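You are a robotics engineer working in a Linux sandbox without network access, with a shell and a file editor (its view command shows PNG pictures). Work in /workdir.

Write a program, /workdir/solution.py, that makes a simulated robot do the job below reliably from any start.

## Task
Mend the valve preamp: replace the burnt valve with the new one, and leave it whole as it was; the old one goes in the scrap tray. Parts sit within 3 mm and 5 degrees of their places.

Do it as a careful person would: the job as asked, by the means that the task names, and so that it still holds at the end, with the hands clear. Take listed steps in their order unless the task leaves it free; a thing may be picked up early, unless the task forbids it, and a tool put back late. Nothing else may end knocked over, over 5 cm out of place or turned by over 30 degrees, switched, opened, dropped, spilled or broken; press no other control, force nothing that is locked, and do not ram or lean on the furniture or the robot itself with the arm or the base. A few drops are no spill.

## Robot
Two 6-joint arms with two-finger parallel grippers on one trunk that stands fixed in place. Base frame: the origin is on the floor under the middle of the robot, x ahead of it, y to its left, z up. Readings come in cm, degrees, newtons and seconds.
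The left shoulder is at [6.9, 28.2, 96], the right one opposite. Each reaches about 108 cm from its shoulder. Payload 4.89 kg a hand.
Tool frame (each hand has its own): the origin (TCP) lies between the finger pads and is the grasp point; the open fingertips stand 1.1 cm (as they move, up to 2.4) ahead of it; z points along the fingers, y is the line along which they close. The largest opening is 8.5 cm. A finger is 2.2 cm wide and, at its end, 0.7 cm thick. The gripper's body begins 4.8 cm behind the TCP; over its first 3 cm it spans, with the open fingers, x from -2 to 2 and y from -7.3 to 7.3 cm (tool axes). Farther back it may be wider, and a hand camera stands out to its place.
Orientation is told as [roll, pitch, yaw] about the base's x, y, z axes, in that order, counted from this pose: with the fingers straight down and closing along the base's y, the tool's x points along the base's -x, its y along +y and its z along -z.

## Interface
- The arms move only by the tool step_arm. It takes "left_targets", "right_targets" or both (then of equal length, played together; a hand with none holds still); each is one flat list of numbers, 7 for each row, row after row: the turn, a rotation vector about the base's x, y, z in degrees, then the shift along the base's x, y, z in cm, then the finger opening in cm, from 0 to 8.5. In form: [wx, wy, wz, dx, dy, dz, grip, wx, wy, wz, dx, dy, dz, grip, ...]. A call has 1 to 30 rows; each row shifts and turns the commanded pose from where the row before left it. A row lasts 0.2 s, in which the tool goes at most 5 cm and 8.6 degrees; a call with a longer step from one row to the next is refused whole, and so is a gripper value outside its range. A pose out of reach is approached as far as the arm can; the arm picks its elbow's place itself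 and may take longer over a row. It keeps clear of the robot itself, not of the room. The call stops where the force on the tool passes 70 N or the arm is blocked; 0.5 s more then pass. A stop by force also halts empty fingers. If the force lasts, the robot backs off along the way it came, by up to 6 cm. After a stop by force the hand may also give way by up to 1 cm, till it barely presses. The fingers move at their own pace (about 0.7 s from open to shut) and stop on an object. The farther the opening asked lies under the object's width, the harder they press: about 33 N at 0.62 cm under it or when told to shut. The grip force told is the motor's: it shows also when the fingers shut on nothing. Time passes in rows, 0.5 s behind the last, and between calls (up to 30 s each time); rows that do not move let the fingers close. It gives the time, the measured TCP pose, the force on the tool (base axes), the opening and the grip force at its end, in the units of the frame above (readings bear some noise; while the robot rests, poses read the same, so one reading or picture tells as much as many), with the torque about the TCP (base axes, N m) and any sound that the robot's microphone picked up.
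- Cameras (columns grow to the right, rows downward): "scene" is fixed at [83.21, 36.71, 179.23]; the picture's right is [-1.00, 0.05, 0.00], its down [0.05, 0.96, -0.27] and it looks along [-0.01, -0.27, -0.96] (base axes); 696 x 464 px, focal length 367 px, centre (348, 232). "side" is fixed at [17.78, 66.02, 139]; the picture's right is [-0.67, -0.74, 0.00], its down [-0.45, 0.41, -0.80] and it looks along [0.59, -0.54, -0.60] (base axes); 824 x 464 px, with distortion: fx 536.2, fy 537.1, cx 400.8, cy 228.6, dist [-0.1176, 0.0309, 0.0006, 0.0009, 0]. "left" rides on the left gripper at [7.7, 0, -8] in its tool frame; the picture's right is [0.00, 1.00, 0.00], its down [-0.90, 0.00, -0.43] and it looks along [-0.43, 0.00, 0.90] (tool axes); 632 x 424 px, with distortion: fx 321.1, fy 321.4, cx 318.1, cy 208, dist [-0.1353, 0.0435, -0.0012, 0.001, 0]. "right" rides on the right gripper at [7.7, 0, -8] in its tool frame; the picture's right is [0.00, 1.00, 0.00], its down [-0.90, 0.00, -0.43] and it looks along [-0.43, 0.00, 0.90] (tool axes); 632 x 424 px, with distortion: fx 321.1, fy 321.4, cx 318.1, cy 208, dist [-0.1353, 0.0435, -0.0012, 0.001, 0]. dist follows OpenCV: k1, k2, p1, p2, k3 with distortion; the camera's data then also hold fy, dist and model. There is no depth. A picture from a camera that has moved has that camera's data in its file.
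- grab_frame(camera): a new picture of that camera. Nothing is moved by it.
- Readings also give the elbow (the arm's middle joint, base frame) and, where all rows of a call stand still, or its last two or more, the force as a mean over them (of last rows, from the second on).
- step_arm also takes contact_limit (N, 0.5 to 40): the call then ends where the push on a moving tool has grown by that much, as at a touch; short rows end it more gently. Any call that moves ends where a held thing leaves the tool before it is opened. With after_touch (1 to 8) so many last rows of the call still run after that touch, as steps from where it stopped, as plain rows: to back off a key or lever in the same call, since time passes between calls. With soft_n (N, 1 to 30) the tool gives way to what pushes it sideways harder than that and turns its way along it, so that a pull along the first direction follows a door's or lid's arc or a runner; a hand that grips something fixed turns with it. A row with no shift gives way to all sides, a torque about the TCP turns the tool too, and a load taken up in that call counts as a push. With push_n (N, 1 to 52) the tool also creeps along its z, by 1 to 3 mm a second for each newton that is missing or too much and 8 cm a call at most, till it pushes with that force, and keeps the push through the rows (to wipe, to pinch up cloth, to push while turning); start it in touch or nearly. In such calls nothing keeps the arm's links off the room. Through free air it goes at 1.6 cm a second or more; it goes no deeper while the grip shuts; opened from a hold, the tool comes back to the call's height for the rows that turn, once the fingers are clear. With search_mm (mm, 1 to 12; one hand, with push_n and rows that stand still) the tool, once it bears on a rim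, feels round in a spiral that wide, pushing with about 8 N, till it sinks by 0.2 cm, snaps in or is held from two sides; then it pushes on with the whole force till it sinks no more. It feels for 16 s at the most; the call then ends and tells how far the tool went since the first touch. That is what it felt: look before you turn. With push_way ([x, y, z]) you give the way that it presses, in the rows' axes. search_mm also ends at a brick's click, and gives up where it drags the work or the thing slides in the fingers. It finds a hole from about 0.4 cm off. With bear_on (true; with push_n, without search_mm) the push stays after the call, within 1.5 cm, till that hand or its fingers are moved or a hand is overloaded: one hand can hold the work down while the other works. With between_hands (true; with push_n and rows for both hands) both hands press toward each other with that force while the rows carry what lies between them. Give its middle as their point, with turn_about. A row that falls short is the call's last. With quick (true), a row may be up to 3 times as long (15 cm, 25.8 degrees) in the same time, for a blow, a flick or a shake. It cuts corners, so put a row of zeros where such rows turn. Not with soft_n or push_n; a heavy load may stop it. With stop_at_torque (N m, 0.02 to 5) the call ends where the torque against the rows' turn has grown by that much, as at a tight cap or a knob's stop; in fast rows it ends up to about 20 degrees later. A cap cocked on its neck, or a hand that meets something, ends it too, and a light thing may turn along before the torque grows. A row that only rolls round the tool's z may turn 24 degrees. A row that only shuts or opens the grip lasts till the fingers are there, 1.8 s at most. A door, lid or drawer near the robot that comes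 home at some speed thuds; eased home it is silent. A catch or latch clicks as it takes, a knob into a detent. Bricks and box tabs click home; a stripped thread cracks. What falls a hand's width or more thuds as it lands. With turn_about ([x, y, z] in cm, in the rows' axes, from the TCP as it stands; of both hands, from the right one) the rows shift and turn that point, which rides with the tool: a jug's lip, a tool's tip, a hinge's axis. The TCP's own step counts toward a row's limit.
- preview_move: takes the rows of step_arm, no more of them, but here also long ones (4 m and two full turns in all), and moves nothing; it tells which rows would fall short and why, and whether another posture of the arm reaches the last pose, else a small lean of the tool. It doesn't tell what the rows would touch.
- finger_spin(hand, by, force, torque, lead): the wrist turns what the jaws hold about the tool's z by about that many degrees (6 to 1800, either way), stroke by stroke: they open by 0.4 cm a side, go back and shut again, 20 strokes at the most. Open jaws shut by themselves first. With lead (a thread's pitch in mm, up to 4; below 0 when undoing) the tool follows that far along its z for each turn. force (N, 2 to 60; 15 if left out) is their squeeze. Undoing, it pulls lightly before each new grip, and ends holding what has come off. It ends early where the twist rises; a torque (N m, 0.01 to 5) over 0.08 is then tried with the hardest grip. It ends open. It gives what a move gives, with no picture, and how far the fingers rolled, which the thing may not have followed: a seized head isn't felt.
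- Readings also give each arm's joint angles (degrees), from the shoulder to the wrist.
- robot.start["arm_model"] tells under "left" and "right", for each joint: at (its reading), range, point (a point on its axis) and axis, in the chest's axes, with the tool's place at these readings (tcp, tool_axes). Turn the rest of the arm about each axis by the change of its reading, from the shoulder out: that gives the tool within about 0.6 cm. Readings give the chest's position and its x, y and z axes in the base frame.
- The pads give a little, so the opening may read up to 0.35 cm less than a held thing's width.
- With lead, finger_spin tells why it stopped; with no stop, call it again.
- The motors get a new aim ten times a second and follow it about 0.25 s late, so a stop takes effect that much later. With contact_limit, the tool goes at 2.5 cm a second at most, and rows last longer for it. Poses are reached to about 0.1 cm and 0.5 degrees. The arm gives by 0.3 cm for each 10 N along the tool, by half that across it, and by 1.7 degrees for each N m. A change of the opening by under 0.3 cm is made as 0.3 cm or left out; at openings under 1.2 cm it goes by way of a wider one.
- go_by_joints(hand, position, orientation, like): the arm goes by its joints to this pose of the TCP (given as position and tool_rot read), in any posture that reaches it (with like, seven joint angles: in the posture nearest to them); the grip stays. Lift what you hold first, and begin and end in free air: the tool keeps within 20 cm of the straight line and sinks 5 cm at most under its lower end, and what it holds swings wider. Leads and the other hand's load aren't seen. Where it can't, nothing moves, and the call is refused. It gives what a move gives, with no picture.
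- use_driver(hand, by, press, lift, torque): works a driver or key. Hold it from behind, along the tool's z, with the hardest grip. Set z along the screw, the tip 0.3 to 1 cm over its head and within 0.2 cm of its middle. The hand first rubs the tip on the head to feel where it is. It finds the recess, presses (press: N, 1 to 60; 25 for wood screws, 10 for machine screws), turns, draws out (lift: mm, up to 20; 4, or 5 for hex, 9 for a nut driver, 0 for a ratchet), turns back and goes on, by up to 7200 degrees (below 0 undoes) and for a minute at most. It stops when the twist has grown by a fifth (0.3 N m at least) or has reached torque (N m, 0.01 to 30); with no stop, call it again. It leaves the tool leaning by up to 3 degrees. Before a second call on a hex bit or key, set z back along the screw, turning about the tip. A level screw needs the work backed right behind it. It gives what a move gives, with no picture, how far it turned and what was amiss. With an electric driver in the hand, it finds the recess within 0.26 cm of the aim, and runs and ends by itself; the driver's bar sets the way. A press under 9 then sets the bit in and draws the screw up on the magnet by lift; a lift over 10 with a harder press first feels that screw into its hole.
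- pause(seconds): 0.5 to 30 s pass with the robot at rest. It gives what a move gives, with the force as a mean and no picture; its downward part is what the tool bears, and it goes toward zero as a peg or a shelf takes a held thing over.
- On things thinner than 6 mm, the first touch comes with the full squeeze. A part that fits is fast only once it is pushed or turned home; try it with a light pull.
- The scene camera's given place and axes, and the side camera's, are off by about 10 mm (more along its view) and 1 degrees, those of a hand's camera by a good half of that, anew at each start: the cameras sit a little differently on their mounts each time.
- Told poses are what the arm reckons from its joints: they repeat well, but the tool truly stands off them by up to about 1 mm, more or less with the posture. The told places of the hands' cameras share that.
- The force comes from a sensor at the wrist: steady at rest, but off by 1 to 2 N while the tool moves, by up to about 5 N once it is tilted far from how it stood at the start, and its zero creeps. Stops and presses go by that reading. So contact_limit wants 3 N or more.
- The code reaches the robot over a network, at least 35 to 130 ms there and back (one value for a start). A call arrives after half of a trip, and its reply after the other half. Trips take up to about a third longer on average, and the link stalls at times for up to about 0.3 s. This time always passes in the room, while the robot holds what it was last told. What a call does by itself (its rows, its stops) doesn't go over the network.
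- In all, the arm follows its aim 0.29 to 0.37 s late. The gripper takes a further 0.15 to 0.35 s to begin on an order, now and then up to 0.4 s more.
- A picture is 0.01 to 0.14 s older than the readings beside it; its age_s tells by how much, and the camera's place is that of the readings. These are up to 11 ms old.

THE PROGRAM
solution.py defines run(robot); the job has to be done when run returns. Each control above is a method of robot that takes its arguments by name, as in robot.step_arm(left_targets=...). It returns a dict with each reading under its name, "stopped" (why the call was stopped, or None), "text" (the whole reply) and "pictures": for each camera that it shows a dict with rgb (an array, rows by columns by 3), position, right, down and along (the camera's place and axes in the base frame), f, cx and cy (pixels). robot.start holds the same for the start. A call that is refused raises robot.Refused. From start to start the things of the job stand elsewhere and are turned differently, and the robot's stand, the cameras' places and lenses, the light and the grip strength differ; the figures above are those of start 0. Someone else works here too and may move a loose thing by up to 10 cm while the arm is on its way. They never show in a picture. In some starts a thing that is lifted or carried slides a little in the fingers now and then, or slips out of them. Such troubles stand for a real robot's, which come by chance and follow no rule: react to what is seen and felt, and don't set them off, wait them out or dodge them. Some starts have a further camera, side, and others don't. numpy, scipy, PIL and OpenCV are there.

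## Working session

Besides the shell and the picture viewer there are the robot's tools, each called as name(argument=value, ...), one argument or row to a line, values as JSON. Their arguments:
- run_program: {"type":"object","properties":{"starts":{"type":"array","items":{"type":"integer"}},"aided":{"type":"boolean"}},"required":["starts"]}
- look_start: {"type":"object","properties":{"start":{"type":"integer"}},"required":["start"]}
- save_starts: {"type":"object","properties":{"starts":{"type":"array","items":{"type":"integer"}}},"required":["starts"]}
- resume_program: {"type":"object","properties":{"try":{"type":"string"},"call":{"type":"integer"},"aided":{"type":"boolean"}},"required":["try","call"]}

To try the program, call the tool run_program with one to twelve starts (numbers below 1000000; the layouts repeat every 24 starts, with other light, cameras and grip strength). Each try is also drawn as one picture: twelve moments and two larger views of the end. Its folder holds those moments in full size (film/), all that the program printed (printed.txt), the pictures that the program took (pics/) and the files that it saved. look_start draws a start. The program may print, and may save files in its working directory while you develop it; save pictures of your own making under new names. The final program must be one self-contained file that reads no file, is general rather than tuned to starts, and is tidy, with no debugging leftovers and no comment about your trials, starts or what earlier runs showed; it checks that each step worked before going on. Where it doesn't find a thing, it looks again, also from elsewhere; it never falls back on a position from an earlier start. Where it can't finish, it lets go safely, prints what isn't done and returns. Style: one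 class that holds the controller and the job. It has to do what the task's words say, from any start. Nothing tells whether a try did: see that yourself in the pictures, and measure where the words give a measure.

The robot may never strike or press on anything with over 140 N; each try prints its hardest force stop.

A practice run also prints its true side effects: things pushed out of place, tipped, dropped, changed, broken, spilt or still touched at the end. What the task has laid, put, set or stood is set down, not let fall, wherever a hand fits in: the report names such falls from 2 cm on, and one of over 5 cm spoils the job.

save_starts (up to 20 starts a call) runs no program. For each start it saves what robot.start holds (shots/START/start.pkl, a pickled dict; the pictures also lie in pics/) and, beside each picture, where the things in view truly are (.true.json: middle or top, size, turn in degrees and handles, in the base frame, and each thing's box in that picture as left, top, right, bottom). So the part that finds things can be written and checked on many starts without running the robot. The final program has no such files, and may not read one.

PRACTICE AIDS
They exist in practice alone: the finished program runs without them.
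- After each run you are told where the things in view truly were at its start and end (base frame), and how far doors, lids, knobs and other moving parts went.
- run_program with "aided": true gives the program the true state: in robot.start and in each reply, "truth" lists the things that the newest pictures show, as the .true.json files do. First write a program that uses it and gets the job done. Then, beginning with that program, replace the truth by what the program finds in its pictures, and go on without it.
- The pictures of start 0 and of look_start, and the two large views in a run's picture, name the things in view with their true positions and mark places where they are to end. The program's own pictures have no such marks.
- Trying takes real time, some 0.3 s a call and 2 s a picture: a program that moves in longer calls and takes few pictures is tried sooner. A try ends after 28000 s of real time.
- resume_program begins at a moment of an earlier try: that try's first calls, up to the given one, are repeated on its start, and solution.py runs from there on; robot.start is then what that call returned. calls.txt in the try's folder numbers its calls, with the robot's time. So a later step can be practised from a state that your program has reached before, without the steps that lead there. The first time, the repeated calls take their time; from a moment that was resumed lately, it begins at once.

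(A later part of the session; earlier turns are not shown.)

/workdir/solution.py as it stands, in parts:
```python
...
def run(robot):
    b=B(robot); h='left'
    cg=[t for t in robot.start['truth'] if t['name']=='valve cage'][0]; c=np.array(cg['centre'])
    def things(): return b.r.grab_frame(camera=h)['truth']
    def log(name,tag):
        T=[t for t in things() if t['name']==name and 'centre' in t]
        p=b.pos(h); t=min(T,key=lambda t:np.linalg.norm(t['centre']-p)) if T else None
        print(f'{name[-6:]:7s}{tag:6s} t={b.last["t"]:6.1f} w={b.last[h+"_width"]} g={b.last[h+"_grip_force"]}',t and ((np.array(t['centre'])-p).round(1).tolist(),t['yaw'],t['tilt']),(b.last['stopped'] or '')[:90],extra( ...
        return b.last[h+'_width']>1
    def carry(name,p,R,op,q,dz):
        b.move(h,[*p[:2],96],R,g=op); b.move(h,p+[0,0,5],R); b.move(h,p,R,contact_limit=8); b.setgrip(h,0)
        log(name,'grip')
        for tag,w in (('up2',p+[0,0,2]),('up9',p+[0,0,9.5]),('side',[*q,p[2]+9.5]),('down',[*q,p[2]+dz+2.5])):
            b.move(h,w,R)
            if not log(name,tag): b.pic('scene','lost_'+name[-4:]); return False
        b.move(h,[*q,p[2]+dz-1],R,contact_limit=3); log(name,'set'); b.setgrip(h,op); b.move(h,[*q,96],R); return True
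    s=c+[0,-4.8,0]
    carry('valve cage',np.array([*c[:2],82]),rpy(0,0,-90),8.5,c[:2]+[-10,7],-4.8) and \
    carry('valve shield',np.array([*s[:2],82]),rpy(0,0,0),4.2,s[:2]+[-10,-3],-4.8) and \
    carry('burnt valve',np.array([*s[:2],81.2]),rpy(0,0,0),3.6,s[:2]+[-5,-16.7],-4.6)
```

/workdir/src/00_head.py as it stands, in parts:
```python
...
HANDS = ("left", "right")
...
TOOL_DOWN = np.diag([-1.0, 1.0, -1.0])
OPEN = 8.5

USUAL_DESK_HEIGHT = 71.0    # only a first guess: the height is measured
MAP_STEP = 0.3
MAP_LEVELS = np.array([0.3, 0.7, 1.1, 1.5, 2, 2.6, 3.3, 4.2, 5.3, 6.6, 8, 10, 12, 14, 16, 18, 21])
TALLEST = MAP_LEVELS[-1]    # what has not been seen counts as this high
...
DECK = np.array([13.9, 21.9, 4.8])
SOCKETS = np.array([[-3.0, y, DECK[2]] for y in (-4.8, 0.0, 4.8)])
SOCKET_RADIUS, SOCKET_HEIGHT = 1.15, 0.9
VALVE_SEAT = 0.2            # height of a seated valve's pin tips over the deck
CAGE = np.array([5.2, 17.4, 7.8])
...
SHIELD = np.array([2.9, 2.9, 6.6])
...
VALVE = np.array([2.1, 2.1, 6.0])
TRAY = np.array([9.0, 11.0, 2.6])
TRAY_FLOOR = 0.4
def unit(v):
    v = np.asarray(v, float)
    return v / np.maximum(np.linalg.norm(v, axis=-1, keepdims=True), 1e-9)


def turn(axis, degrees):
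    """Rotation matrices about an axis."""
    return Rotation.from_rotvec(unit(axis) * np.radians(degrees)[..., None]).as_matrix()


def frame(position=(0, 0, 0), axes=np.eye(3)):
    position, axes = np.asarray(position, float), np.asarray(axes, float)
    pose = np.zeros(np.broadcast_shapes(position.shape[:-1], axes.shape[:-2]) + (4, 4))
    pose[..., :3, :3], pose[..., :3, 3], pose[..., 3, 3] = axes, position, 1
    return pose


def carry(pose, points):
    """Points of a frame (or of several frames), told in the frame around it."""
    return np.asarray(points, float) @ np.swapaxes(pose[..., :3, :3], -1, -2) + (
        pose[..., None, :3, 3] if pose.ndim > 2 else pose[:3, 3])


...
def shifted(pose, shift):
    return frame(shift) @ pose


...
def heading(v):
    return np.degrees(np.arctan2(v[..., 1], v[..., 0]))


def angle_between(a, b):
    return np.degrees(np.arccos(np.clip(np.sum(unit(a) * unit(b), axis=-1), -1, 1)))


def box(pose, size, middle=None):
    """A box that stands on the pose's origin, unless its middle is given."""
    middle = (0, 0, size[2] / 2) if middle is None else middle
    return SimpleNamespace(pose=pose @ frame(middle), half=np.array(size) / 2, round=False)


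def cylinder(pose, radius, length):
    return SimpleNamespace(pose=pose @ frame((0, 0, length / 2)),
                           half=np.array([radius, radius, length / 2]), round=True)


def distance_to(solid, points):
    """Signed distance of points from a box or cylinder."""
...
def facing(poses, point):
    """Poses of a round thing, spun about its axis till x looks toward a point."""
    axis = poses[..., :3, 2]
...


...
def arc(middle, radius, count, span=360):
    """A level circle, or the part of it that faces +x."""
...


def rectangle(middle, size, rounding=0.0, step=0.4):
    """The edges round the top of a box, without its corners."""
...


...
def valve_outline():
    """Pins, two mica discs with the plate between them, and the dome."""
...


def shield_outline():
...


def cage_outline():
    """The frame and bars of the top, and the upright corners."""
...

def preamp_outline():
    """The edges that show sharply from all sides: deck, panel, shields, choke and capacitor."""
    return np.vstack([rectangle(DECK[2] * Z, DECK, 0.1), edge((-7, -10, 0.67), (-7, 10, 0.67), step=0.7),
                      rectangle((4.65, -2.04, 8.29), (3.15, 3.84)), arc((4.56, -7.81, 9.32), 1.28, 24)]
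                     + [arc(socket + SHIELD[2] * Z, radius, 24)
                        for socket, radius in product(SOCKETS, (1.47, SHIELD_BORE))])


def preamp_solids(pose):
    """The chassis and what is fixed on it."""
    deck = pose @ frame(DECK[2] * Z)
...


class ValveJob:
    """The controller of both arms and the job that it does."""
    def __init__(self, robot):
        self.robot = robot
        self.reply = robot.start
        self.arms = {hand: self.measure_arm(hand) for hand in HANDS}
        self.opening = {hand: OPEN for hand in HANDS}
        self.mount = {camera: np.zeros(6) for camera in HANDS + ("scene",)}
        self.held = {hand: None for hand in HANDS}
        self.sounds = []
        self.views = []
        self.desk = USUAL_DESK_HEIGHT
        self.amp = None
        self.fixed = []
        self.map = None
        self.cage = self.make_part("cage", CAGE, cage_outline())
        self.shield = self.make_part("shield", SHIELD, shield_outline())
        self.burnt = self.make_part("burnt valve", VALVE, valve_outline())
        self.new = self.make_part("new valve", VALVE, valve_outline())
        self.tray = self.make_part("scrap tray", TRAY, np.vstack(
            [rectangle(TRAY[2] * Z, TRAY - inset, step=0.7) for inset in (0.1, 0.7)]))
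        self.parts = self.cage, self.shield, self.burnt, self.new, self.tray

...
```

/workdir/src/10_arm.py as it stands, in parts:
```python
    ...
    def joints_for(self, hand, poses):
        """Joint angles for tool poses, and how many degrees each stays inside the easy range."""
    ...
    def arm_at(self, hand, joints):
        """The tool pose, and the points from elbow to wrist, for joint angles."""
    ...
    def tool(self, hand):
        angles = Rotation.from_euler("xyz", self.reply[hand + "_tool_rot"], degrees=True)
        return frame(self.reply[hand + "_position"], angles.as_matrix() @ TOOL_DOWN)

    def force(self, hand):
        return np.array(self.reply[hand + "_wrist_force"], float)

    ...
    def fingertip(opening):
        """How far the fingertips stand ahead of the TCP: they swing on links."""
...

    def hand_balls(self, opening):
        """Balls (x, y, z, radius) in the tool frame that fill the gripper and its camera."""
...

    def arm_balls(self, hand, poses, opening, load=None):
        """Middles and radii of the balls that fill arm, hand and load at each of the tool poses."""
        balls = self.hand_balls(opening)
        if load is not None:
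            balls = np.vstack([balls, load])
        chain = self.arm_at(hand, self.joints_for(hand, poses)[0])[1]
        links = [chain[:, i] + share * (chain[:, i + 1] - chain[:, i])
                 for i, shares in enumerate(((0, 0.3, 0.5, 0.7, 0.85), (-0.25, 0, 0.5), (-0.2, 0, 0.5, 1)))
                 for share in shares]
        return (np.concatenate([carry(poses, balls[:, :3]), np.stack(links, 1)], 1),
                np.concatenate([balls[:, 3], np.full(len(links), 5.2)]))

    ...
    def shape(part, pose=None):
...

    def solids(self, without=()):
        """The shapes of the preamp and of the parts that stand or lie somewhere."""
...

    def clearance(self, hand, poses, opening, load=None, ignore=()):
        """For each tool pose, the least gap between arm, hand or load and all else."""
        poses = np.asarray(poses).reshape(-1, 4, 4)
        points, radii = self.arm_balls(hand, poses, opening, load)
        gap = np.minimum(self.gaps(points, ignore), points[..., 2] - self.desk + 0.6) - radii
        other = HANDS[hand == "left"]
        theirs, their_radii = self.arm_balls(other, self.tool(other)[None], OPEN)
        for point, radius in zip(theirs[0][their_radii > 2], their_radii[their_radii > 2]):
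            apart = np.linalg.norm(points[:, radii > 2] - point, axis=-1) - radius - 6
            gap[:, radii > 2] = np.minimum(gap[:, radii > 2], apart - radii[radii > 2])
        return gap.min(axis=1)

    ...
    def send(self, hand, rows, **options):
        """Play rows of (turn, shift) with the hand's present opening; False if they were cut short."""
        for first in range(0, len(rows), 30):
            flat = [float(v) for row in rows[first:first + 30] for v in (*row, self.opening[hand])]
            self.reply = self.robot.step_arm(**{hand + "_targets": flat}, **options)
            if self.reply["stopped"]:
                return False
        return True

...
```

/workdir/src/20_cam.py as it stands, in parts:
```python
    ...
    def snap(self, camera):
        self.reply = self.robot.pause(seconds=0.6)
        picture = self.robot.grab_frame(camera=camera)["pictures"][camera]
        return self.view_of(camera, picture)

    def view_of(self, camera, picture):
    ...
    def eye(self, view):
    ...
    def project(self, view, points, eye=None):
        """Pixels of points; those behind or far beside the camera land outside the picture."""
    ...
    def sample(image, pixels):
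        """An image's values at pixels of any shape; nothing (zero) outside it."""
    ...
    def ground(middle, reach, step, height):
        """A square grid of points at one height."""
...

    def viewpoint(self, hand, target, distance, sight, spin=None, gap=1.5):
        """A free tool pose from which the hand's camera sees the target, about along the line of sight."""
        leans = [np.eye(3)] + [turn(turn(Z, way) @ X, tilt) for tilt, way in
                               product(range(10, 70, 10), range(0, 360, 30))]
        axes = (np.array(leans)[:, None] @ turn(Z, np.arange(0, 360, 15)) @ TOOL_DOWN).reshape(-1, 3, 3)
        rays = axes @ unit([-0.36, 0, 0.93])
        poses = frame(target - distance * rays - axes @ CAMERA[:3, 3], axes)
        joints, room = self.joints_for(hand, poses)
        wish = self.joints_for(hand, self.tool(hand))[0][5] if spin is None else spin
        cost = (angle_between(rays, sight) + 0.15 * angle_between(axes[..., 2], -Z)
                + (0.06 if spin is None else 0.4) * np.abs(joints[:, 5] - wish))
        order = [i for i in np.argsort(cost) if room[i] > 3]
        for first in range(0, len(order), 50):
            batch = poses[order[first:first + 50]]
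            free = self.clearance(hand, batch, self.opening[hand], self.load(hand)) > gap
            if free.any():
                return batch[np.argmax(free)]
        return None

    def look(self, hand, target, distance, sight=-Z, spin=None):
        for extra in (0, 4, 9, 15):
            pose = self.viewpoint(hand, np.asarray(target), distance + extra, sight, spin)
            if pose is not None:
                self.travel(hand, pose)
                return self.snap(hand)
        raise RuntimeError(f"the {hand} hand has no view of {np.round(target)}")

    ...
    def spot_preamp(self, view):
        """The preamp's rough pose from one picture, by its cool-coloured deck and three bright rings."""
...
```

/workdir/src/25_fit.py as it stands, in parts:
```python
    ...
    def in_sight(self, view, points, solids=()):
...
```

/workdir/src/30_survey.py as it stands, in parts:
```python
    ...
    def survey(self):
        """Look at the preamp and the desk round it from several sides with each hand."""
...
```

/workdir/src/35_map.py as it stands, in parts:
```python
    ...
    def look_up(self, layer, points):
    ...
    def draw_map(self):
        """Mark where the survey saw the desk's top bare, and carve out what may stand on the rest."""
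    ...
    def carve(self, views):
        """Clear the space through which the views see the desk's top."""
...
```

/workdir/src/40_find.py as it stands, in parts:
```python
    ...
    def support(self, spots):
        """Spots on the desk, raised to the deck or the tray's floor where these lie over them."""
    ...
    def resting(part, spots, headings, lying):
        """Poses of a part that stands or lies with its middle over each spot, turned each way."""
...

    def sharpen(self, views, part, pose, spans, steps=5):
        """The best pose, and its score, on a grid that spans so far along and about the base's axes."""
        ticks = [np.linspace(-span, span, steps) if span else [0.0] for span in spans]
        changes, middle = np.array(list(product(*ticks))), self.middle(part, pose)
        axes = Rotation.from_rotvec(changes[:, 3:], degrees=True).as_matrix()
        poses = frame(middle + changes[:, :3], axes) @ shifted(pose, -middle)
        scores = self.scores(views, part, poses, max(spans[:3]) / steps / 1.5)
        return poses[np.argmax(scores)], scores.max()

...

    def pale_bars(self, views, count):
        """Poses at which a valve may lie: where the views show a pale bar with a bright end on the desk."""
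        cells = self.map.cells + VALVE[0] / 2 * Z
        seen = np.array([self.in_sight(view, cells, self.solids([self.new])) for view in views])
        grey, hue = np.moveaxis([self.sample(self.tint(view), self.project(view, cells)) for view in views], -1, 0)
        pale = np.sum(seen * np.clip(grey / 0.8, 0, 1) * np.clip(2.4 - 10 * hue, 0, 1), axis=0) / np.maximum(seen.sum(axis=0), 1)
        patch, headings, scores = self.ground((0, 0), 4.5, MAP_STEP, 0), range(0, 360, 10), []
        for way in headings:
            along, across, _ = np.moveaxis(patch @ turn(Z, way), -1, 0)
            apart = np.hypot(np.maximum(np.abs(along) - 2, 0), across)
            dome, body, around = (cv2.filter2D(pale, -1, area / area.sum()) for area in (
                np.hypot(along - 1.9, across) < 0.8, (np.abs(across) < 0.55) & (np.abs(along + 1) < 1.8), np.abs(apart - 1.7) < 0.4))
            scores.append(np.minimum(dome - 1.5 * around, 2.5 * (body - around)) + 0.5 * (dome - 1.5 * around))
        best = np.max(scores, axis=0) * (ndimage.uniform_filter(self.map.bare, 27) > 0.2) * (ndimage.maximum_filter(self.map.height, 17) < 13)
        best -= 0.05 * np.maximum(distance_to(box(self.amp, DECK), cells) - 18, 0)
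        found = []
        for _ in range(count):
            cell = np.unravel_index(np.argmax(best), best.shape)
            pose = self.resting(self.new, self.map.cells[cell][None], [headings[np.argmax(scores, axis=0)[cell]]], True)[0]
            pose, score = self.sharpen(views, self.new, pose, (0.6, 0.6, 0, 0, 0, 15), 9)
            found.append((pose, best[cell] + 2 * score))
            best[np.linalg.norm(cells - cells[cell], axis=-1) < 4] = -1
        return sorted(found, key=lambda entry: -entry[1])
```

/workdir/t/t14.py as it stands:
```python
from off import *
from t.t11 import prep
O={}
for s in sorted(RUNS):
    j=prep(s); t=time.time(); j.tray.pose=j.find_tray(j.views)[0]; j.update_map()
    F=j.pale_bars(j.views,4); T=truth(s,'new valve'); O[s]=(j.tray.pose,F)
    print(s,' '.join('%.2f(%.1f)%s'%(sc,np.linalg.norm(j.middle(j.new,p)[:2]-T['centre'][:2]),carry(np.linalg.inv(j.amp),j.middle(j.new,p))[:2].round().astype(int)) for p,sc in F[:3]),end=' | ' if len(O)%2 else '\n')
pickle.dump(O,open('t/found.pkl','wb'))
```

```bash
cd /workdir; python3 - <<'E'
p='src/10_arm.py'; s=open(p).read()
a=s.index("    def clearance(")
s=s[:a]+'''    def clearance(self, hand, poses, opening, without=(), load=()):
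        """For each tool pose, the least gap between arm, hand or load and what is on the desk."""
        points, radii = self.arm_balls(hand, poses, opening, load)
        return np.minimum(self.gaps(points, without) - radii, 4 * (points[..., 2] - radii - self.desk)).min(axis=1)

    def between_arms(self, hand, poses):
        """For each tool pose, the gap to the other arm as it stands."""
        other = HANDS[hand == "left"]
        (ours, radii), (theirs, their_radii) = (self.arm_balls(name, at, OPEN)
                                                for name, at in ((hand, poses), (other, self.tool(other)[None])))
        apart = np.linalg.norm(ours[:, radii > 0.5, None] - theirs[0, their_radii > 0.5], axis=-1)
        return (apart - radii[radii > 0.5, None] - their_radii[their_radii > 0.5]).min(axis=(1, 2))

    @staticmethod
    def body(part):
        """Middles of balls of about a centimetre's radius that fill a part."""
        ticks = [np.linspace(1.05 - size / 2, size / 2 - 1.05, int(np.ceil(size / 2.1))) for size in part.size]
        return np.array(list(product(*ticks))) + part.size[2] / 2 * Z

    def load(self, hand):
        """Balls in the tool frame that fill what the hand holds."""
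        if self.hold is None or self.hold.hand != hand:
            return ()
        return [(*middle, 1.2) for middle in carry(np.linalg.inv(self.hold.pose), self.body(self.hold.part))]

    # ------------------------------------------------------------------ motion

    def take_in(self, reply):
        self.reply = reply
        self.heard += "".join(line for line in reply["text"].splitlines() if line.startswith("heard"))
        if self.hold is not None and self.width(self.hold.hand) < self.hold.width - 0.6:
            self.lose_hold()
            raise RuntimeError("it slipped out of the fingers")

    def send(self, hand, rows, **options):
        """Play rows of (turn, shift) with the hand's present opening; False if they were cut short."""
        for first in range(0, len(rows), 30):
            flat = [float(v) for row in rows[first:first + 30] for v in (*row, self.opening[hand])]
            self.take_in(self.robot.step_arm(**{hand + "_targets": flat}, **options))
            if self.reply["stopped"]:
                return False
        return True

    def follow(self, hand, poses, pace=4.0, **options):
        """Move the tool through poses, in straight lines from each to the next."""
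        rows, last = [], self.tool(hand)
        for pose in poses:
            twist = Rotation.from_matrix(pose[:3, :3] @ last[:3, :3].T).as_rotvec(degrees=True)
            shift = pose[:3, 3] - last[:3, 3]
            count = max(1, int(np.ceil(max(np.linalg.norm(twist) / 8.2, np.linalg.norm(shift) / pace))))
            rows += [np.concatenate([twist, shift]) / count] * count
            last = pose
        return self.send(hand, rows, **options)

    def set_opening(self, hand, opening):
        if opening != self.opening[hand]:
            self.opening[hand] = float(opening)
            self.send(hand, [np.zeros(6)])

    def rise(self, hand, height, pace=3.0):
        return self.follow(hand, [shifted(self.tool(hand), height * Z)], pace)

    def lower(self, hand, goal, limit, pace=0.4):
        """Go to a pose till something is met twice at the same place; True if something was."""
        for _ in range(5):
            before = self.tool(hand)[:3, 3]
            if self.follow(hand, [goal], pace, contact_limit=limit):
                return False
            if self.force(hand)[2] > self.idle + limit / 2 or np.linalg.norm(self.tool(hand)[:3, 3] - before) < 0.3:
                break
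        return True

    def route(self, hand, goal):
        """Tool poses of a free way to the goal: up as far as need be, across evenly in the joints, and down."""
        ends = np.stack([self.tool(hand), goal])
        joints, heights = self.joints_for(hand, ends)[0], ends[:, 2, 3]
        for need, level in product((1.5, 0.5), np.arange(heights.min(), self.desk + 52, 2.5)):
            rise = np.maximum(level - heights, 0)
            above, room = self.joints_for(hand, shifted(ends, rise[:, None] * Z))
            above[room < 0] = (joints - rise[:, None] * (0, 0.85, 0, 0, 0, 0))[room < 0]
            up, across, down = (
                self.arm_at(hand, np.linspace(a, b, 1 + 3 * int(np.ceil(np.linalg.norm((b - a) / JOINT_STEP)))))[0]
                for a, b in ((joints[0], above[0]), (above[0], above[1]), (above[1], joints[1])))
            gaps = [self.clearance(hand, poses, self.width(hand), load=self.load(hand)) for poses in (up, across, down)]
            if (gaps[1].min() > need and gaps[0].min() > min(need, gaps[0][0] - 0.2)
                    and gaps[2].min() > min(need, gaps[2][-1] - 0.2) and self.between_arms(hand, across).min() > 3):
                return [*up[3::3], *across[3::3], *down[3::3]][:-1] + [goal]
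        return None

    def travel(self, hand, goal):
        """Go to a pose in free air; the other arm stands aside first."""
        self.stand_aside(HANDS[hand == "left"])
        self.go_round(hand, goal)

    def go_round(self, hand, goal):
        for _ in range(2):
            poses = self.route(hand, goal)
            if poses is None:
                raise RuntimeError(f"there is no free way for the {hand} arm")
            if self.follow(hand, poses):
                return
        raise RuntimeError(f"the {hand} arm was stopped on its way: {self.reply['stopped']}")

    def stand_aside(self, hand):
        rest = self.arm_at(hand, np.array([-22 * self.arms[hand].sense, 2, 90, 0, 0, 0], float))[0]
        if np.linalg.norm(rest[:3, 3] - self.tool(hand)[:3, 3]) > 2:
            self.go_round(hand, rest)
'''
s=s.replace('''    def arm_balls(self, hand, poses, opening, load=None):
        """Middles and radii of the balls that fill arm, hand and load at each of the tool poses."""
        balls = self.hand_balls(opening)
        if load is not None:
            balls = np.vstack([balls, load])
''','''    def arm_balls(self, hand, poses, opening, load=()):
        """Middles and radii of the balls that fill arm, hand and load at each of the tool poses."""
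        balls = np.vstack([self.hand_balls(opening), *load])
''')
s=s.replace('''            if self.force(hand)[2] > self.idle + limit / 2 or np.linalg.norm(self.tool(hand)[:3, 3] - before) < 0.3:
''','''            if np.linalg.norm(self.tool(hand)[:3, 3] - before) < 0.3:
''')
open(p,'w').write(s)

p='src/00_head.py'; s=open(p).read()
s=s.replace("OPEN = 8.5\n","""OPEN = 8.5
JOINT_STEP = np.array([2.2, 2.2, 4, 7, 7, 7.5])     # about one row's worth of each joint
HOVER = 6.0                 # how far over a grasp the hand stops to look
TRIES = 6
""")
a=s.index("        self.held = {")
s=s[:a]+'''        self.hold = None
        self.heard = ""
        self.views = []
        self.desk = USUAL_DESK_HEIGHT
        self.amp = None
        self.socket = None
        self.fixed = []
        self.map = None
        self.cage = self.make_part("cage", CAGE, cage_outline(), lift=8.2, loose=1.1, press=4.3)
        self.shield = self.make_part("shield", SHIELD, shield_outline(), lift=7.8, loose=0.25, press=1.6)
        self.burnt = self.make_part("burnt valve", VALVE, valve_outline(), lift=3.0, lies=True)
        self.new = self.make_part("new valve", VALVE, valve_outline(), lift=2.5, loose=0.1, press=0.0, lies=True)
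        self.tray = self.make_part("scrap tray", TRAY, tray_outline())
        self.parts = self.cage, self.shield, self.burnt, self.new, self.tray

    @staticmethod
    def make_part(name, size, outline, lift=0.0, loose=0.0, press=0.0, lies=False):
        """A loose thing.

        lift: how far over its seat it is clear of all; loose: how high it rests there before it is pushed home;
        press: the opening with which the fingertips push on its top; lies: whether it is laid down, not stood.
        Its pose is None while it is in a hand or lost, and then last tells where it was."""
        return SimpleNamespace(name=name, size=size, outline=outline, round=size[0] == size[1], lift=lift, loose=loose,
                               press=press, lies=lies, pose=None, last=None, seat=None, seated=False, askew=False)
'''
s=s.replace('''def preamp_outline():
    """The edges that show sharply from all sides: deck, panel, shields, choke and capacitor."""''','''def tray_outline():
    return np.vstack([rectangle(TRAY[2] * Z, TRAY - inset, step=0.7) for inset in (0.1, 0.7)])


def preamp_outline(shielded):
    """The edges that show sharply from all sides: deck, panel, shields, choke and capacitor."""''').replace("in product(SOCKETS, (1.47","in product(shielded, (1.47")
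open(p,'w').write(s)

p='src/20_cam.py'; s=open(p).read()
s=s.replace("        self.reply = self.robot.pause(seconds=0.6)\n","        self.take_in(self.robot.pause(seconds=0.6))\n")
s=s.replace("self.clearance(hand, batch, self.opening[hand], self.load(hand)) > gap","self.clearance(hand, batch, self.width(hand), load=self.load(hand)) > 2")
s=s.replace(", spin=None, gap=1.5):",", spin=None):")
open(p,'w').write(s)

p='src/30_survey.py'; s=open(p).read()
s=s.replace("preamp_outline()","preamp_outline(SOCKETS)")
s+='''
    def find_preamp(self):
        """Spot the preamp in the scene camera's picture, then measure it with the hands' cameras."""
        view = self.view_of("scene", self.robot.start["pictures"]["scene"])
        for _ in range(3):
            self.amp, self.views = self.spot_preamp(view)[1], []
            self.survey()
            if self.calibrate() > 0.8 or self.calibrate() > 0.7:
                self.fixed = preamp_solids(self.amp)
                self.give_seat(self.cage, SOCKETS[1])
                return
            self.mount = {camera: np.zeros(6) for camera in self.mount}
            self.desk = USUAL_DESK_HEIGHT
            for hand in HANDS:
                self.stand_aside(hand)
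            view = self.snap("scene")
        raise RuntimeError("the preamp was not found")

    def give_seat(self, part, place):
        part.seat, part.seated = frame(place), True
        part.pose = self.amp @ part.seat

    def check_preamp(self, view):
        """Measure the preamp anew from where the hand stands, which takes out the arm's own small errors."""
        shielded = [at for i, at in enumerate(SOCKETS) if i != self.socket or self.shield.seated]
        thing = SimpleNamespace(outline=preamp_outline(shielded), size=DECK, round=False)
        hiding = self.solids([self.cage] if self.cage.seated else [])
        if self.cage.seated:
            hiding.append(box(self.cage.pose, CAGE - (0, 0, 1.3)))
        if self.hold is not None:
            hiding.append(self.shape(self.hold.part, view.tool @ np.linalg.inv(self.hold.pose)))
        pose, share = self.fit([view], thing, self.amp, (0.3, 0.3, 0.1, 0, 0, 0.3), ((0, 4), (0, 2.5), (0, 2)), hiding)
        if share > 0.5:
            self.amp = pose
            for part in self.parts:
                if part.seated:
                    part.pose = pose @ part.seat
        return share

    def find_burnt(self):
        """The burnt valve shows a brown top through its shield, the sound ones a silver top."""
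        tops = carry(self.amp, SOCKETS + (VALVE_SEAT + 5.7) * Z)
        spots = tops[:, None] + np.vstack([arc(0 * Z, radius, 16)[:, :3] for radius in (0.15, 0.3, 0.45)])
        brown = np.zeros(len(SOCKETS))
        for distance in (28, 22, 34):
            view = self.look(self.nearer(tops[1]), tops[1], distance)
            self.check_preamp(view)
            red, _, blue = np.moveaxis(self.sample(view.rgb, self.project(view, spots)), -1, 0)
            brown += np.median(np.log((red + 6) / (blue + 6)), axis=1)
            if np.diff(np.sort(brown))[-1] > 0.2:
                self.socket = int(np.argmax(brown))
                self.fixed += [cylinder(self.amp @ frame(at), *((SOCKET_RADIUS, SOCKET_HEIGHT) if i == self.socket
                                                                else (SHIELD[0] / 2, SHIELD[2])))
                               for i, at in enumerate(SOCKETS)]
                self.give_seat(self.shield, SOCKETS[self.socket])
                self.give_seat(self.burnt, SOCKETS[self.socket] + VALVE_SEAT * Z)
                self.new.seat = self.burnt.seat
                return
        raise RuntimeError("no valve looks burnt")

    def nearer(self, point):
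        if self.hold is not None:
            return self.hold.hand
        return min(HANDS, key=lambda hand: np.linalg.norm(self.arms[hand].base - point))
'''
open(p,'w').write(s)
E
python3 - <<'E'
p='/workdir/src/40_find.py'; s=open(p).read()
a=s.index("    def sharpen("); b=s.index("    def pale_bars(")
s=s[:a]+'''    def sharpen(self, views, part, pose, spans, step, twist, axes=np.eye(3)):
        """The best pose, and its score, on a grid that spans so far along and about the axes."""
        ticks = [size * np.arange(-(span // size), span // size + 1) for span, size in zip(spans, [step] * 3 + [twist] * 3)]
        changes, pivot = np.array(list(product(*ticks))), frame(self.middle(part, pose), axes)
        moves = frame(changes[:, :3], Rotation.from_rotvec(changes[:, 3:], degrees=True).as_matrix())
        poses = pivot @ moves @ np.linalg.inv(pivot) @ pose
        scores = self.scores(views, part, poses, 0.4 * step)
        return poses[np.argmax(scores)], scores.max()

    def candidates(self, views, part, poses, count):
        """The likeliest few of the poses, each at a place of its own and made more exact."""
        scores, found = self.scores(views, part, poses, 0.2), []
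        for _ in range(count):
            best = poses[np.argmax(scores)]
            scores[np.linalg.norm(self.middle(part, poses) - self.middle(part, best), axis=1) < 2] = -1
            found.append(self.sharpen(views, part, best, (0.5, 0.5, 0, 0, 0, 9), 0.15, 3))
        return sorted(found, key=lambda entry: -entry[1])

    def red_patch(self, views):
        """The tray's likely pose: it is the widest red patch on the desk."""
        cells = self.map.cells[::2, ::2]
        seen = np.array([self.in_sight(view, cells + Z) for view in views])
        red, green, _ = np.moveaxis([self.sample(view.rgb, self.project(view, cells + Z)) for view in views], -1, 0)
        share = np.sum(seen * (red > 1.8 * green + 10), axis=0) / np.maximum(seen.sum(axis=0), len(views) / 3)
        share = ndimage.uniform_filter(share, 15)
        spots = self.ground(cells[np.unravel_index(np.argmax(share), share.shape)], 2.5, 0.5, self.desk)
        poses = self.resting(self.tray, spots.reshape(-1, 3), range(0, 180, 6), False)
        return self.candidates(views, self.tray, poses, 1)

'''+s[b:]
s=s.replace("(0.6, 0.6, 0, 0, 0, 15), 9)","(0.65, 0.65, 0, 0, 0, 16), 0.15, 4)")
s+='''
    def outlines_near(self, views, part, reach):
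        """Likely poses of a part that has fallen or been moved, within reach of where it last was."""
        spots = self.support(self.ground(self.middle(part, part.last), reach, 0.5, self.desk).reshape(-1, 3))
        spots = spots[np.min([distance_to(solid, spots + 1.1 * Z) for solid in self.solids()], axis=0) > 0.3]
        ways = [0] if part.round else heading(part.last[:3, 0]) + np.arange(-84, 85, 6)
        poses = [self.resting(part, spots, ways, False)]
        if part.round:
            poses.append(self.resting(part, spots, range(0, 360, 15), True))
        if part.seat is not None:
            poses.append(shifted(self.amp @ part.seat, np.arange(0, 2, 0.3)[:, None] * Z))
        return self.candidates(views, part, np.concatenate(poses), 3)

    def guesses(self, views, part, reach):
        found = self.red_patch(views) if part is self.tray else self.pale_bars(views, 3) if part is self.new else []
        if part.last is not None and part is not self.tray:
            near = self.outlines_near(views, part, reach)
            found = near[:1] + found[:2] + near[1:]
        return [pose for pose, _ in found]

    def measure(self, views, part, pose):
        """A part's pose from close views, its score, and whether it rests askew."""
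        hiding, rounds = self.solids([part]), ((0, 4), (0, 2.5), (0, 2))
        swing = 8 if not part.round else 180 if abs(pose[2, 2]) < 0.7 else 0
        pose, _ = self.sharpen(views, part, pose, (1.5, 1.5, 0, 0, 0, swing), 0.375, 8)
        free, score = self.sharpen(views, part, pose, (0.4, 0.4, 0.6, 12, 12, 6), 0.2, 6)
        free, _ = self.fit(views, part, free, (0.5, 0.5, 0.5, 8, 8, 0 if part.round else 8), rounds, hiding, axes=free[:3, :3])
        lying, middle = abs(free[2, 2]) < 0.7, self.middle(part, free)
        spot = self.support(np.array([[*middle[:2], self.desk]]))
        level = self.resting(part, spot, [heading(free[:3, 2 if lying else 0])], lying)[0]
        if angle_between(level[:3, 2], free[:3, 2]) > 7 or abs(self.middle(part, level)[2] - middle[2]) > 0.5:
            return free, score, True
        return self.fit(views, part, level, (0.5, 0.5, 0, 0, 0, 8 * bool(swing)), rounds, hiding)[0], score, False

    def examine(self, part, pose):
        """Look closely, from two sides, whether the part is at a guessed pose; note it if so."""
        middle = self.middle(part, pose)
        hand = self.nearer(middle)
        way = pose[:3, 2] if abs(pose[2, 2]) < 0.7 else np.cross(middle - self.arms[hand].base, Z)
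        part.pose = pose
        try:
            views = [self.look(hand, middle, 11 + part.size.max(), side * unit(way * (1, 1, 0)) - Z) for side in (0.45, -0.45)]
        finally:
            part.pose = None
        pose, score, askew = self.measure(views, part, pose)
        if score > MATCH:
            part.pose, part.askew, part.seated = pose, askew, False
            self.carve(views)
        return score > MATCH

    def find(self, part):
        """Find a part: in the survey if it was never seen, else round its last place, and then farther afield."""
        part.pose, part.seated = None, False
        if part.last is None and any(self.examine(part, pose) for pose in self.guesses(self.views, part, 0)):
            return
        middle = self.amp[:3, 3] if part.last is None else np.array([*self.middle(part, part.last)[:2], self.desk + 3])
        for reach, distance, way in ((12, 29, Y), (16, 34, X), (24, 42, Y)):
            views = [self.look(self.nearer(middle), middle, distance, side * way - Z) for side in (0.35, 0, -0.35)]
            if any(self.examine(part, pose) for pose in self.guesses(views, part, reach)):
                return
        raise RuntimeError(f"the {part.name} was not found")

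    def confirm(self, part, view):
        """Check in one more picture that a part is still at its pose, and take up a small difference."""
        if part.seated:
            self.check_preamp(view)
            return
        swing = 6 * (not part.round or abs(part.pose[2, 2]) < 0.7)
        pose, score = self.sharpen([view], part, part.pose, (0.8, 0.8, 0, 0, 0, swing), 0.1, 2)
        if score < 0.75 * MATCH or np.linalg.norm(self.middle(part, pose) - self.middle(part)) > 0.65:
            part.last, part.pose = part.pose, None
            raise RuntimeError(f"the {part.name} is not where it was")
        part.pose = self.fit([view], part, pose, (0.3, 0.3, 0, 0, 0, swing), ((0, 3), (0, 2)), self.solids([part]))[0]
'''
open(p,'w').write(s)
p='/workdir/src/00_head.py'; s=open(p).read()
s=s.replace("TRIES = 6\n","TRIES = 6\nMATCH = 0.33                # an outline that scores less in close views is not the part's\n")
open(p,'w').write(s)
E
cat > src/50_plan.py <<'E'

    # ------------------------------------------------------------------ choosing grasps and places

    def grips(self, part):
        """Ways to hold a part: the tool's pose in its frame, the width held, the opening to come with, a cost."""
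        radius, length, ways = part.size[0] / 2, part.size[2], []
        for tilt in (0, 10, 20, 30, 45, 60, 75, 90, 110, 130) if part.round else (0, 10, 20, 30):
            # On a round part the pads reach past its axis as far as the desk allows when it lies.
            sine, cosine = np.sin(np.radians(tilt)), abs(np.cos(np.radians(tilt)))
            depth = (radius - 0.25 - 1.1 * cosine) / sine if part.round and tilt >= 30 else 0.0
            for side, spin, offset in product((1, -1) if tilt else (1,), (0,) if part.round else (90, 270),
                                              (0, 0.7, -0.8) if tilt >= 60 else (0,)):
                axes = turn(Z, spin) @ turn(Y, side * tilt) @ TOOL_DOWN
                point = (length / 2 + offset) * Z + (depth - self.fingertip(2 * radius)) * axes[:, 2]
                ways.append((frame(point, axes), 2 * radius, abs(offset) + tilt / 200))
        for side in (1, -1) if part.lies else ():
            axes = np.stack([side * Y, side * Z, X], -1)
            ways.append((frame(length / 2 * Z + (radius - 0.25 - self.fingertip(length)) * X, axes), length, 3.0))
        return [SimpleNamespace(part=part, pose=pose, width=width, opening=width + play, cost=cost + extra)
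                for pose, width, cost in ways for play, extra in ((1.6, 0.0), (0.8, 1.6))]

    @staticmethod
    def spins(part, poses):
        """For each pose of a part, all that are the same to it."""
        if not part.round:
            return poses[:, None]
        return facing(poses, poses[:, :3, 3] + (0.01, 0, 1))[:, None] @ frame(axes=turn(Z, np.arange(0, 360, 15)))

    def easiest(self, hand, grip, poses, costs, rise):
        """The cheapest free tool pose that holds the part at one of the poses and can rise from there; its cost."""
        tools = self.spins(grip.part, poses) @ grip.pose
        tilt, slope = angle_between(tools[..., :3, 2], -Z), np.abs(angle_between(tools[..., :3, 1], Z) - 90)
        usable = (tilt < 80) & (slope < 25)
        tools, costs = tools[usable], (np.asarray(costs)[:, None] + (tilt / 45) ** 2 + slope / 8)[usable]
        joints, room = self.joints_for(hand, tools)
        room = np.minimum(room, self.joints_for(hand, shifted(tools, rise * Z))[1])
        costs = costs + np.maximum(15 - room, 0) / 10 + np.abs(joints[:, 5]) / 400
        order = [i for i in np.argsort(costs) if room[i] > 0][:60]
        if order:
            inside = [grip.part] + [part for part in self.parts if part.seated and grip.part.seated]
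            gap = np.minimum(*(self.clearance(hand, tools[order], at, inside[:1]) for at in (grip.opening, grip.width)))
            costs = np.where(gap > 0.15, costs[order] + 2 * np.maximum(1 - gap, 0), np.inf)
            if np.isfinite(costs.min()):
                return costs.min(), tools[order][np.argmin(costs)]
        return np.inf, None

    def choose_grip(self, part, goals, costs, rise):
        """The hand and grip that take the part most easily from where it is to one of the goals, or None."""
        best, least = None, np.inf
        for hand, grip in product(HANDS, self.grips(part)):
            cost, take = self.easiest(hand, grip, part.pose[None], [grip.cost], max(HOVER, part.lift))
            if cost + np.min(costs) < least:
                cost += self.easiest(hand, grip, goals, costs, rise)[0]
                if cost < least:
                    best, least = SimpleNamespace(**vars(grip), hand=hand, take=take), cost
        return best

    def parking(self, part):
        """Poses on bare desk, clear of the work, at which a part can be put by; and their costs."""
        cells = self.map.cells
        inland = MAP_STEP * cv2.distanceTransform(np.uint8(self.map.bare), cv2.DIST_L2, 5)
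        room = np.float32(self.gaps(cells + Z, [part]))
        crowding = np.maximum(4 - inland, 0) + np.maximum(7 - room, 0) * 0.4
        for other in (self.new, self.tray):
            if other is not part and other.pose is not None and not other.seated:
                crowding += np.maximum(12 - distance_to(self.shape(other), cells + Z), 0) * (0.3 if other.round else 0.1)
        crowding = np.float32(np.where((inland > 1.9) & (room > 3.2), crowding, 1000))
        spots = cells[::3, ::3][crowding[::3, ::3] < 1000]
        ways = range(120, 241, 20) if part.lies else [0] if part.round else heading(self.amp[:3, 0]) + np.arange(0, 360, 15)
        poses = self.resting(part, spots, ways, part.lies)
        balls = self.body(part)
        costs = self.look_up(crowding, carry(poses, balls if part.lies else balls[balls[:, 2] < 1.1])).max(axis=1)
        costs = costs + 0.06 * np.linalg.norm(poses[:, :3, 3] - carry(self.amp, (-12, 0, 0)), axis=1)
        order = np.argsort(costs)[:min(500, np.sum(costs < 100))]
        if len(order) == 0:
            raise RuntimeError(f"there is no room on the desk for the {part.name}")
        return poses[order], costs[order]

    def tray_places(self, part):
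        """Poses in which a valve lies in the tray, and their costs."""
        spots = carry(self.tray.pose, self.ground((0, 0), 1.2, 1.2, TRAY_FLOOR).reshape(-1, 3))
        poses = self.resting(part, spots, heading(self.tray.pose[:3, 0]) + np.arange(0, 360, 15), True)
        ends = carry(np.linalg.inv(self.tray.pose) @ poses, self.body(part))[..., :2]
        margin = (TRAY[:2] / 2 - np.abs(ends)).min(axis=(1, 2))
        return poses[margin > 2.2], 0.5 * (3.5 - margin[margin > 2.2])

    def seat_place(self, part):
        return (self.amp @ part.seat)[None], np.zeros(1)
E
cat > src/60_hand.py <<'E'

    # ------------------------------------------------------------------ handling

    def pick(self, grip):
        """Look once more, take hold of the part and lift it clear."""
        hand, part, planned = grip.hand, grip.part, grip.part.pose
        self.stand_aside(HANDS[hand == "left"])
        self.set_opening(hand, OPEN)
        self.travel(hand, shifted(grip.take, HOVER * Z))
        self.confirm(part, self.snap(hand))
        take, rise = part.pose @ np.linalg.inv(planned) @ grip.take, part.lift if self.over_seat(part) else 3.0
        self.set_opening(hand, grip.opening)
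        self.follow(hand, [shifted(take, (HOVER - 1.5) * Z)])
        blocked = self.lower(hand, take, 6) and self.tool(hand)[2, 3] > take[2, 3] + 0.3
        if not blocked:
            self.set_opening(hand, 0)
        part.last, part.pose, part.seated = part.pose, None, False
        if blocked or abs(self.width(hand) - grip.width) > 0.45:
            self.set_opening(hand, grip.opening)
            self.rise(hand, HOVER)
            raise RuntimeError("the fingers did not get round it")
        self.hold = grip
        self.rise(hand, 1.0, pace=0.5)
        self.rise(hand, rise - 1.0, pace=2.0)

    def over_seat(self, part):
        return np.linalg.norm(self.middle(part)[:2] - (self.amp @ part.seat)[:2, 3]) < 3

    def held_pose(self):
        return self.tool(self.hold.hand) @ np.linalg.inv(self.hold.pose)

    def lose_hold(self):
        self.hold.part.last, self.hold = self.held_pose(), None

    def let_go(self, rise):
        """Open the fingers a little and rise off the part, which stays as it is."""
        grip = self.hold
        grip.part.pose = self.held_pose()
        self.lose_hold()
        self.set_opening(grip.hand, grip.opening)
        self.rise(grip.hand, rise, pace=2.0)

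    def check_hold(self, view):
        """See whether the part has slid or tipped between the pads, and reckon with its new pose if so."""
        part, axes = self.hold.part, view.tool[:3, :3]
        expected = view.tool @ np.linalg.inv(self.hold.pose)
        kept = self.sharpen([view], part, expected, (0.2, 0, 0.2, 0, 2, 0), 0.1, 2, axes)[1]
        pose, score = self.sharpen([view], part, expected, (1.2, 0, 1.2, 0, 24, 0), 0.1, 2, axes)
        if score > max(kept + 0.08, 0.75 * MATCH):
            pose = self.fit([view], part, pose, (0.3, 0, 0.3, 0, 4, 0), ((0, 3), (0, 2)), axes=axes)[0]
            self.hold.pose = np.linalg.inv(pose) @ view.tool

    def bring_over(self, places, rise, check):
        """Carry the held part over the easiest of its places and look; the tool pose that puts it there."""
        grip = self.hold
        for _ in range(3):
            give = self.easiest(grip.hand, grip, *places(grip.part), rise)[1]
            if give is None:
                raise RuntimeError("it cannot be brought there as it is held")
            above, here = shifted(give, rise * Z), self.tool(grip.hand)
            if np.linalg.norm(above[:3, 3] - here[:3, 3]) < 0.5 and np.abs(above - here)[:3, :3].max() < 0.03:
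                break
            self.travel(grip.hand, above)
            view = self.snap(grip.hand)
            self.check_hold(view)
            check(view)
        self.follow(grip.hand, [shifted(give, rise * Z)])
        return give

    def put_down(self, places, check=lambda view: None):
        """Lower the held part till the desk or the tray bears it, and let go."""
        hand, part = self.hold.hand, self.hold.part
        give = self.bring_over(places, 4.0, check)
        self.follow(hand, [shifted(give, 1.5 * Z)])
        self.lower(hand, shifted(give, -1.0 * Z), 3.5, pace=0.25)
        if self.tool(hand)[2, 3] > give[2, 3] + 1.3:
            self.map.bare[np.linalg.norm(self.map.cells - self.middle(part, self.held_pose()), axis=-1) < 6] = 0
            self.rise(hand, 4.0)
            raise RuntimeError("something is in the way where it was to be put")
        planned = give @ np.linalg.inv(self.hold.pose)
        self.let_go(HOVER)
        part.pose, part.askew = planned, False

    def put_by(self, part):
        """Put the held part on bare desk and see that it stays there."""
        hand = self.hold.hand
        self.put_down(self.parking)
        self.set_opening(hand, OPEN)
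        self.confirm(part, self.snap(hand))

    def put_in_tray(self, part):
        hand = self.hold.hand
        self.put_down(self.tray_places, self.check_tray)
        self.set_opening(hand, OPEN)
        self.confirm(part, self.snap(hand))

    def check_tray(self, view):
        try:
            self.confirm(self.tray, view)
        except RuntimeError:
            self.find(self.tray)

    def put_in_seat(self, part):
        """Lower the held part into its seat, feeling for the way in where it meets a rim, and push it home."""
        hand, self.heard = self.hold.hand, ""
        give = self.bring_over(self.seat_place, part.lift, self.check_preamp)

        def standing_out():
            return self.tool(hand)[2, 3] - give[2, 3] - part.loose

        self.lower(hand, shifted(give, -0.6 * Z), 4, pace=0.25)
        for _ in range(2):
            if standing_out() < 0.2:
                break
            self.send(hand, [np.zeros(6)] * 2, push_n=10, search_mm=5, push_way=[0, 0, -1])
            found = "held from two sides" in self.reply["text"] or "snap" in self.heard
            self.lower(hand, shifted(self.tool(hand), -part.lift * Z), 4, pace=0.25)
            if found and standing_out() < (0.45 if part is self.new else 1.0):
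                break
        else:
            self.rise(hand, part.lift, pace=1.0)
            raise RuntimeError("it does not find its way in")
        offset = (self.tool(hand)[:3, 3] - give[:3, 3]) * (1, 1, 0)
        self.let_go(HOVER)
        self.give_seat(part, part.seat[:3, 3])
        if "snap" not in self.heard:
            self.press(hand, part, offset)

    def press(self, hand, part, offset):
        """Push on the part's top with the fingertips, harder and harder, till it snaps home."""
        top = carry(part.pose, part.size[2] * Z) + offset
        tools = []
        for tilt, spin in product((0, 6, -6, 12, -12, 20, -20), range(0, 360, 15) if part.round else (90, 270)):
            axes = part.pose[:3, :3] @ turn(Z, spin) @ turn(Y, tilt) @ TOOL_DOWN
            lowest = -1.1 * np.sign(tilt and axes[2, 0]) * bool(part.press)
            tools.append(frame(top - axes @ (lowest, 0, self.fingertip(part.press)), axes))
        tools = np.array(tools)
        joints, room = self.joints_for(hand, shifted(tools, 2 * Z))
        free = (room > 0) & (self.clearance(hand, tools, part.press, [part, self.new]) > 0.5)
        if not free.any():
            raise RuntimeError("its top is out of reach")
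        cost = angle_between(tools[:, :3, 2], -Z) + np.abs(joints[:, 5] - self.joints_for(hand, self.tool(hand))[0][5]) / 100
        touch = tools[np.argmin(np.where(free, cost, np.inf))]
        self.set_opening(hand, part.press)
        self.travel(hand, shifted(touch, (part.loose + 1.5) * Z))
        idle = self.force(hand)[2]
        if self.lower(hand, shifted(touch, -0.6 * Z), 4, pace=0.25) and self.tool(hand)[2, 3] < touch[2, 3] + part.loose + 0.9:
            for _ in range(20):
                if "snap" in self.heard or self.force(hand)[2] - idle > HARDEST_PUSH:
                    break
                self.send(hand, [(0, 0, 0, 0, 0, -0.2)])
        self.follow(hand, [shifted(touch, 3 * Z)], pace=1.0)
        if "snap" not in self.heard:
            part.last, part.pose, part.seated = part.pose, None, False
            raise RuntimeError("it does not snap home")

    def move_part(self, part, places, finish, rise):
        """Take a part to one of its places. Where that goes wrong, find it again or take hold anew."""
        for _ in range(TRIES):
            try:
                if self.hold is not None:
                    self.put_by(part)
                if part.pose is None:
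                    self.find(part)
                direct = not (part.askew and part.lies and finish == self.put_in_seat)
                grip = self.choose_grip(part, *places(part), rise) if direct else None
                if grip is not None:
                    self.pick(grip)
                    finish(part)
                    return
                grip = self.choose_grip(part, *self.parking(part), 4.0)
                if grip is None:
                    part.last, part.pose, part.seated = part.pose, None, False
                    raise RuntimeError("no hand can get at it")
                self.pick(grip)
                self.put_by(part)
            except RuntimeError as trouble:
                print(f"{part.name}: {trouble}")
        raise RuntimeError(f"the {part.name} could not be moved to its place")

    # ------------------------------------------------------------------ the job

    def look_round(self):
        self.find_preamp()
        self.draw_map()
        self.find(self.tray)
        self.find(self.new)

    def take_off(self, part):
        self.move_part(part, self.parking, self.put_by, 4.0)

    def scrap(self, part):
        self.move_part(part, self.tray_places, self.put_in_tray, 4.0)

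    def put_on(self, part):
        self.move_part(part, self.seat_place, self.put_in_seat, part.lift)

    def run(self):
        steps = [("look at the work", self.look_round),
                 ("take off the cage", lambda: self.take_off(self.cage)),
                 ("find the burnt valve", self.find_burnt),
                 ("take off its shield", lambda: self.take_off(self.shield)),
                 ("put the burnt valve in the scrap tray", lambda: self.scrap(self.burnt)),
                 ("plug in the new valve", lambda: self.put_on(self.new)),
                 ("put the shield back", lambda: self.put_on(self.shield)),
                 ("put the cage back", lambda: self.put_on(self.cage))]
        try:
            while steps:
                steps[0][1]()
                steps.pop(0)
            print("The preamp is mended.")
        except (RuntimeError, self.robot.Refused) as trouble:
            print(f"Stopped, because {trouble}. Not done: {'; '.join(name for name, _ in steps)}.")
        for hand in HANDS:
            self.stand_aside(hand)


def run(robot):
    ValveJob(robot).run()
E
sed -i 's/^TRIES = 6/TRIES = 6\nHARDEST_PUSH = 36.0/' src/00_head.py
cat > dev.py <<'E'


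import pickle, time, traceback, builtins
LOG=open('log.txt','w')
def log(*a): builtins.print(*a,file=LOG,flush=True)
np.set_printoptions(precision=2,suppress=True,linewidth=200)
class Spy:
    def __init__(s,r): s.r=r; s.start=r.start; s.Refused=r.Refused; s.truth=r.start.get('truth'); s.n=0
    def __getattr__(s,k):
        f=getattr(s.r,k)
        def g(**kw):
            rep=f(**kw); s.n+=1
            if k=='grab_frame': s.truth=rep.get('truth')
            if k=='step_arm':
                h='left' if 'left_targets' in kw else 'right'; o={a:b for a,b in kw.items() if 'targets' not in a}
                ex=[x[:150] for x in rep['text'].split('\n') if x.startswith(('heard','the '))]
                if o or ex or rep['stopped'] or len(kw[h+'_targets'])==7:
                    log(f'      #{s.n} t{rep["t"]:.0f}',h[0],rep[h+'_position'],rep[h+'_tool_rot'],'F',rep[h+'_wrist_force'],'w',rep[h+'_width'],*o.values(),(rep['stopped'] or '').split(': ',1)[-1][:60].replace('the push on the tool','push'),*ex)
            return rep
        return g
class Dev(ValveJob):
    nv=0; depth=0
    def snap(self,camera):
        v=ValveJob.snap(self,camera); v.n=self.nv; self.nv+=1
        d=dict(vars(v)); d['rgb']=d['rgb'].astype('u1'); d['truth']=self.robot.truth
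        d['state']=dict(amp=self.amp,mount=dict(self.mount),desk=self.desk,socket=self.socket,fixed=self.fixed,hold=self.hold and (self.hold.part.name,self.hold.pose),parts=[(p.pose,p.last,p.seat,p.seated) for p in self.parts])
        pickle.dump(d,open(f'v{v.n:02d}.pkl','wb')); return v
    def err(self,part,pose):
        nm={'cage':'valve cage','shield':'valve shield'}.get(part.name,part.name)
        T=[t for t in self.robot.truth or [] if t['name']==nm and 'centre' in t]
        if not T or pose is None: return ''
        m=self.middle(part,pose); t=min(T,key=lambda t:np.linalg.norm(m-t['centre']))
        return f'err {m-t["centre"]} tilt {angle_between(pose[:3,2],Z):.0f}/{t["tilt"]}'
    def sharpen(self,*a,**k):
        r=ValveJob.sharpen(self,*a,**k); self.sc=getattr(self,'sc',[])[-3:]+[round(r[1],2)]; return r
    def calibrate(self):
        r=ValveJob.calibrate(self); log('calibrate %.2f'%r,self.amp[:3,3],'%.1f'%heading(self.amp[:3,0])); return r
    def check_preamp(self,v):
        a=self.amp; r=ValveJob.check_preamp(self,v); log(f'   amp v{v.n} %.2f'%r,self.amp[:3,3]-a[:3,3],'%.2f'%(heading(self.amp[:3,0])-heading(a[:3,0]))); return r
    def measure(self,views,part,pose):
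        r=ValveJob.measure(self,views,part,pose); log(f'   measure {part.name} v{views[0].n} %.2f'%r[1],r[2],self.middle(part,r[0]),self.err(part,r[0])); return r
    def confirm(self,part,v):
        a=part.pose
        try: ValveJob.confirm(self,part,v)
        finally: log(f'   confirm {part.name} v{v.n}','' if part.seated else self.sc[-1],None if part.pose is None else self.middle(part)-self.middle(part,a),self.err(part,part.pose if part.pose is not None else a))
    def check_hold(self,v):
        a=self.hold.pose; ValveJob.check_hold(self,v); p=self.hold.part
        log(f'   hold {p.name} v{v.n}',*self.sc[-2:],'' if a is self.hold.pose else f'SLID {(self.hold.pose-a)[:3,3]} {angle_between(a[2,:3],self.hold.pose[2,:3]):.0f}',self.err(p,v.tool@np.linalg.inv(self.hold.pose)))
    def choose_grip(self,part,*a):
        t=time.time(); g=ValveJob.choose_grip(self,part,*a)
        log(f' grip {part.name} #{self.robot.n}',g and f'{g.hand} tilt {angle_between(g.pose[:3,2],-Z):.0f} cam {"up" if g.take[2,0]>0 else "down"} open {g.opening:.1f} cost {g.cost:.1f} at {g.take[:3,3]}','%.1fs'%(time.time()-t)); return g
    def bring_over(self,*a):
        g=ValveJob.bring_over(self,*a); log('   give',g[:3,3],'tilt %.0f'%angle_between(g[:3,2],-Z)); return g
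    def find(self,part):
        log(' find',part.name,f'#{self.robot.n}'); ValveJob.find(self,part)
    def find_burnt(self):
        ValveJob.find_burnt(self); log(' socket',self.socket)
    def press(self,hand,part,*a):
        log('   press',carry(part.pose,part.size[2]*Z)+self.fingertip(part.press)*Z); ValveJob.press(self,hand,part,*a)
def print(*a): log('!!',*a); builtins.print(*a)
def run(robot):
    j=Dev(Spy(robot))
    try: j.run()
    except Exception: log(traceback.format_exc()); builtins.print('CRASH')
    j.map and pickle.dump(dict(bare=j.map.bare>0,height=j.map.height.astype('f2'),corner=j.map.cells[0,0],empty=j.map.empty),open('map.pkl','wb')); log('end t',j.reply['t'],'calls',j.robot.n)
E
cat src/*.py dev.py > solution.py; python3 -m pyflakes solution.py 2>&1 | head; df -h /workdir | tail -1; ./py t/t14.py 2>&1 | tail -3
```

```text
python3.13: No module named pyflakes
/dev/vda        252G  2.5G   79G   3% /
    j=prep(s); t=time.time(); j.tray.pose=j.find_tray(j.views)[0]; j.update_map()
                                          ^^^^^^^^^^^
AttributeError: 'ValveJob' object has no attribute 'find_tray'
```

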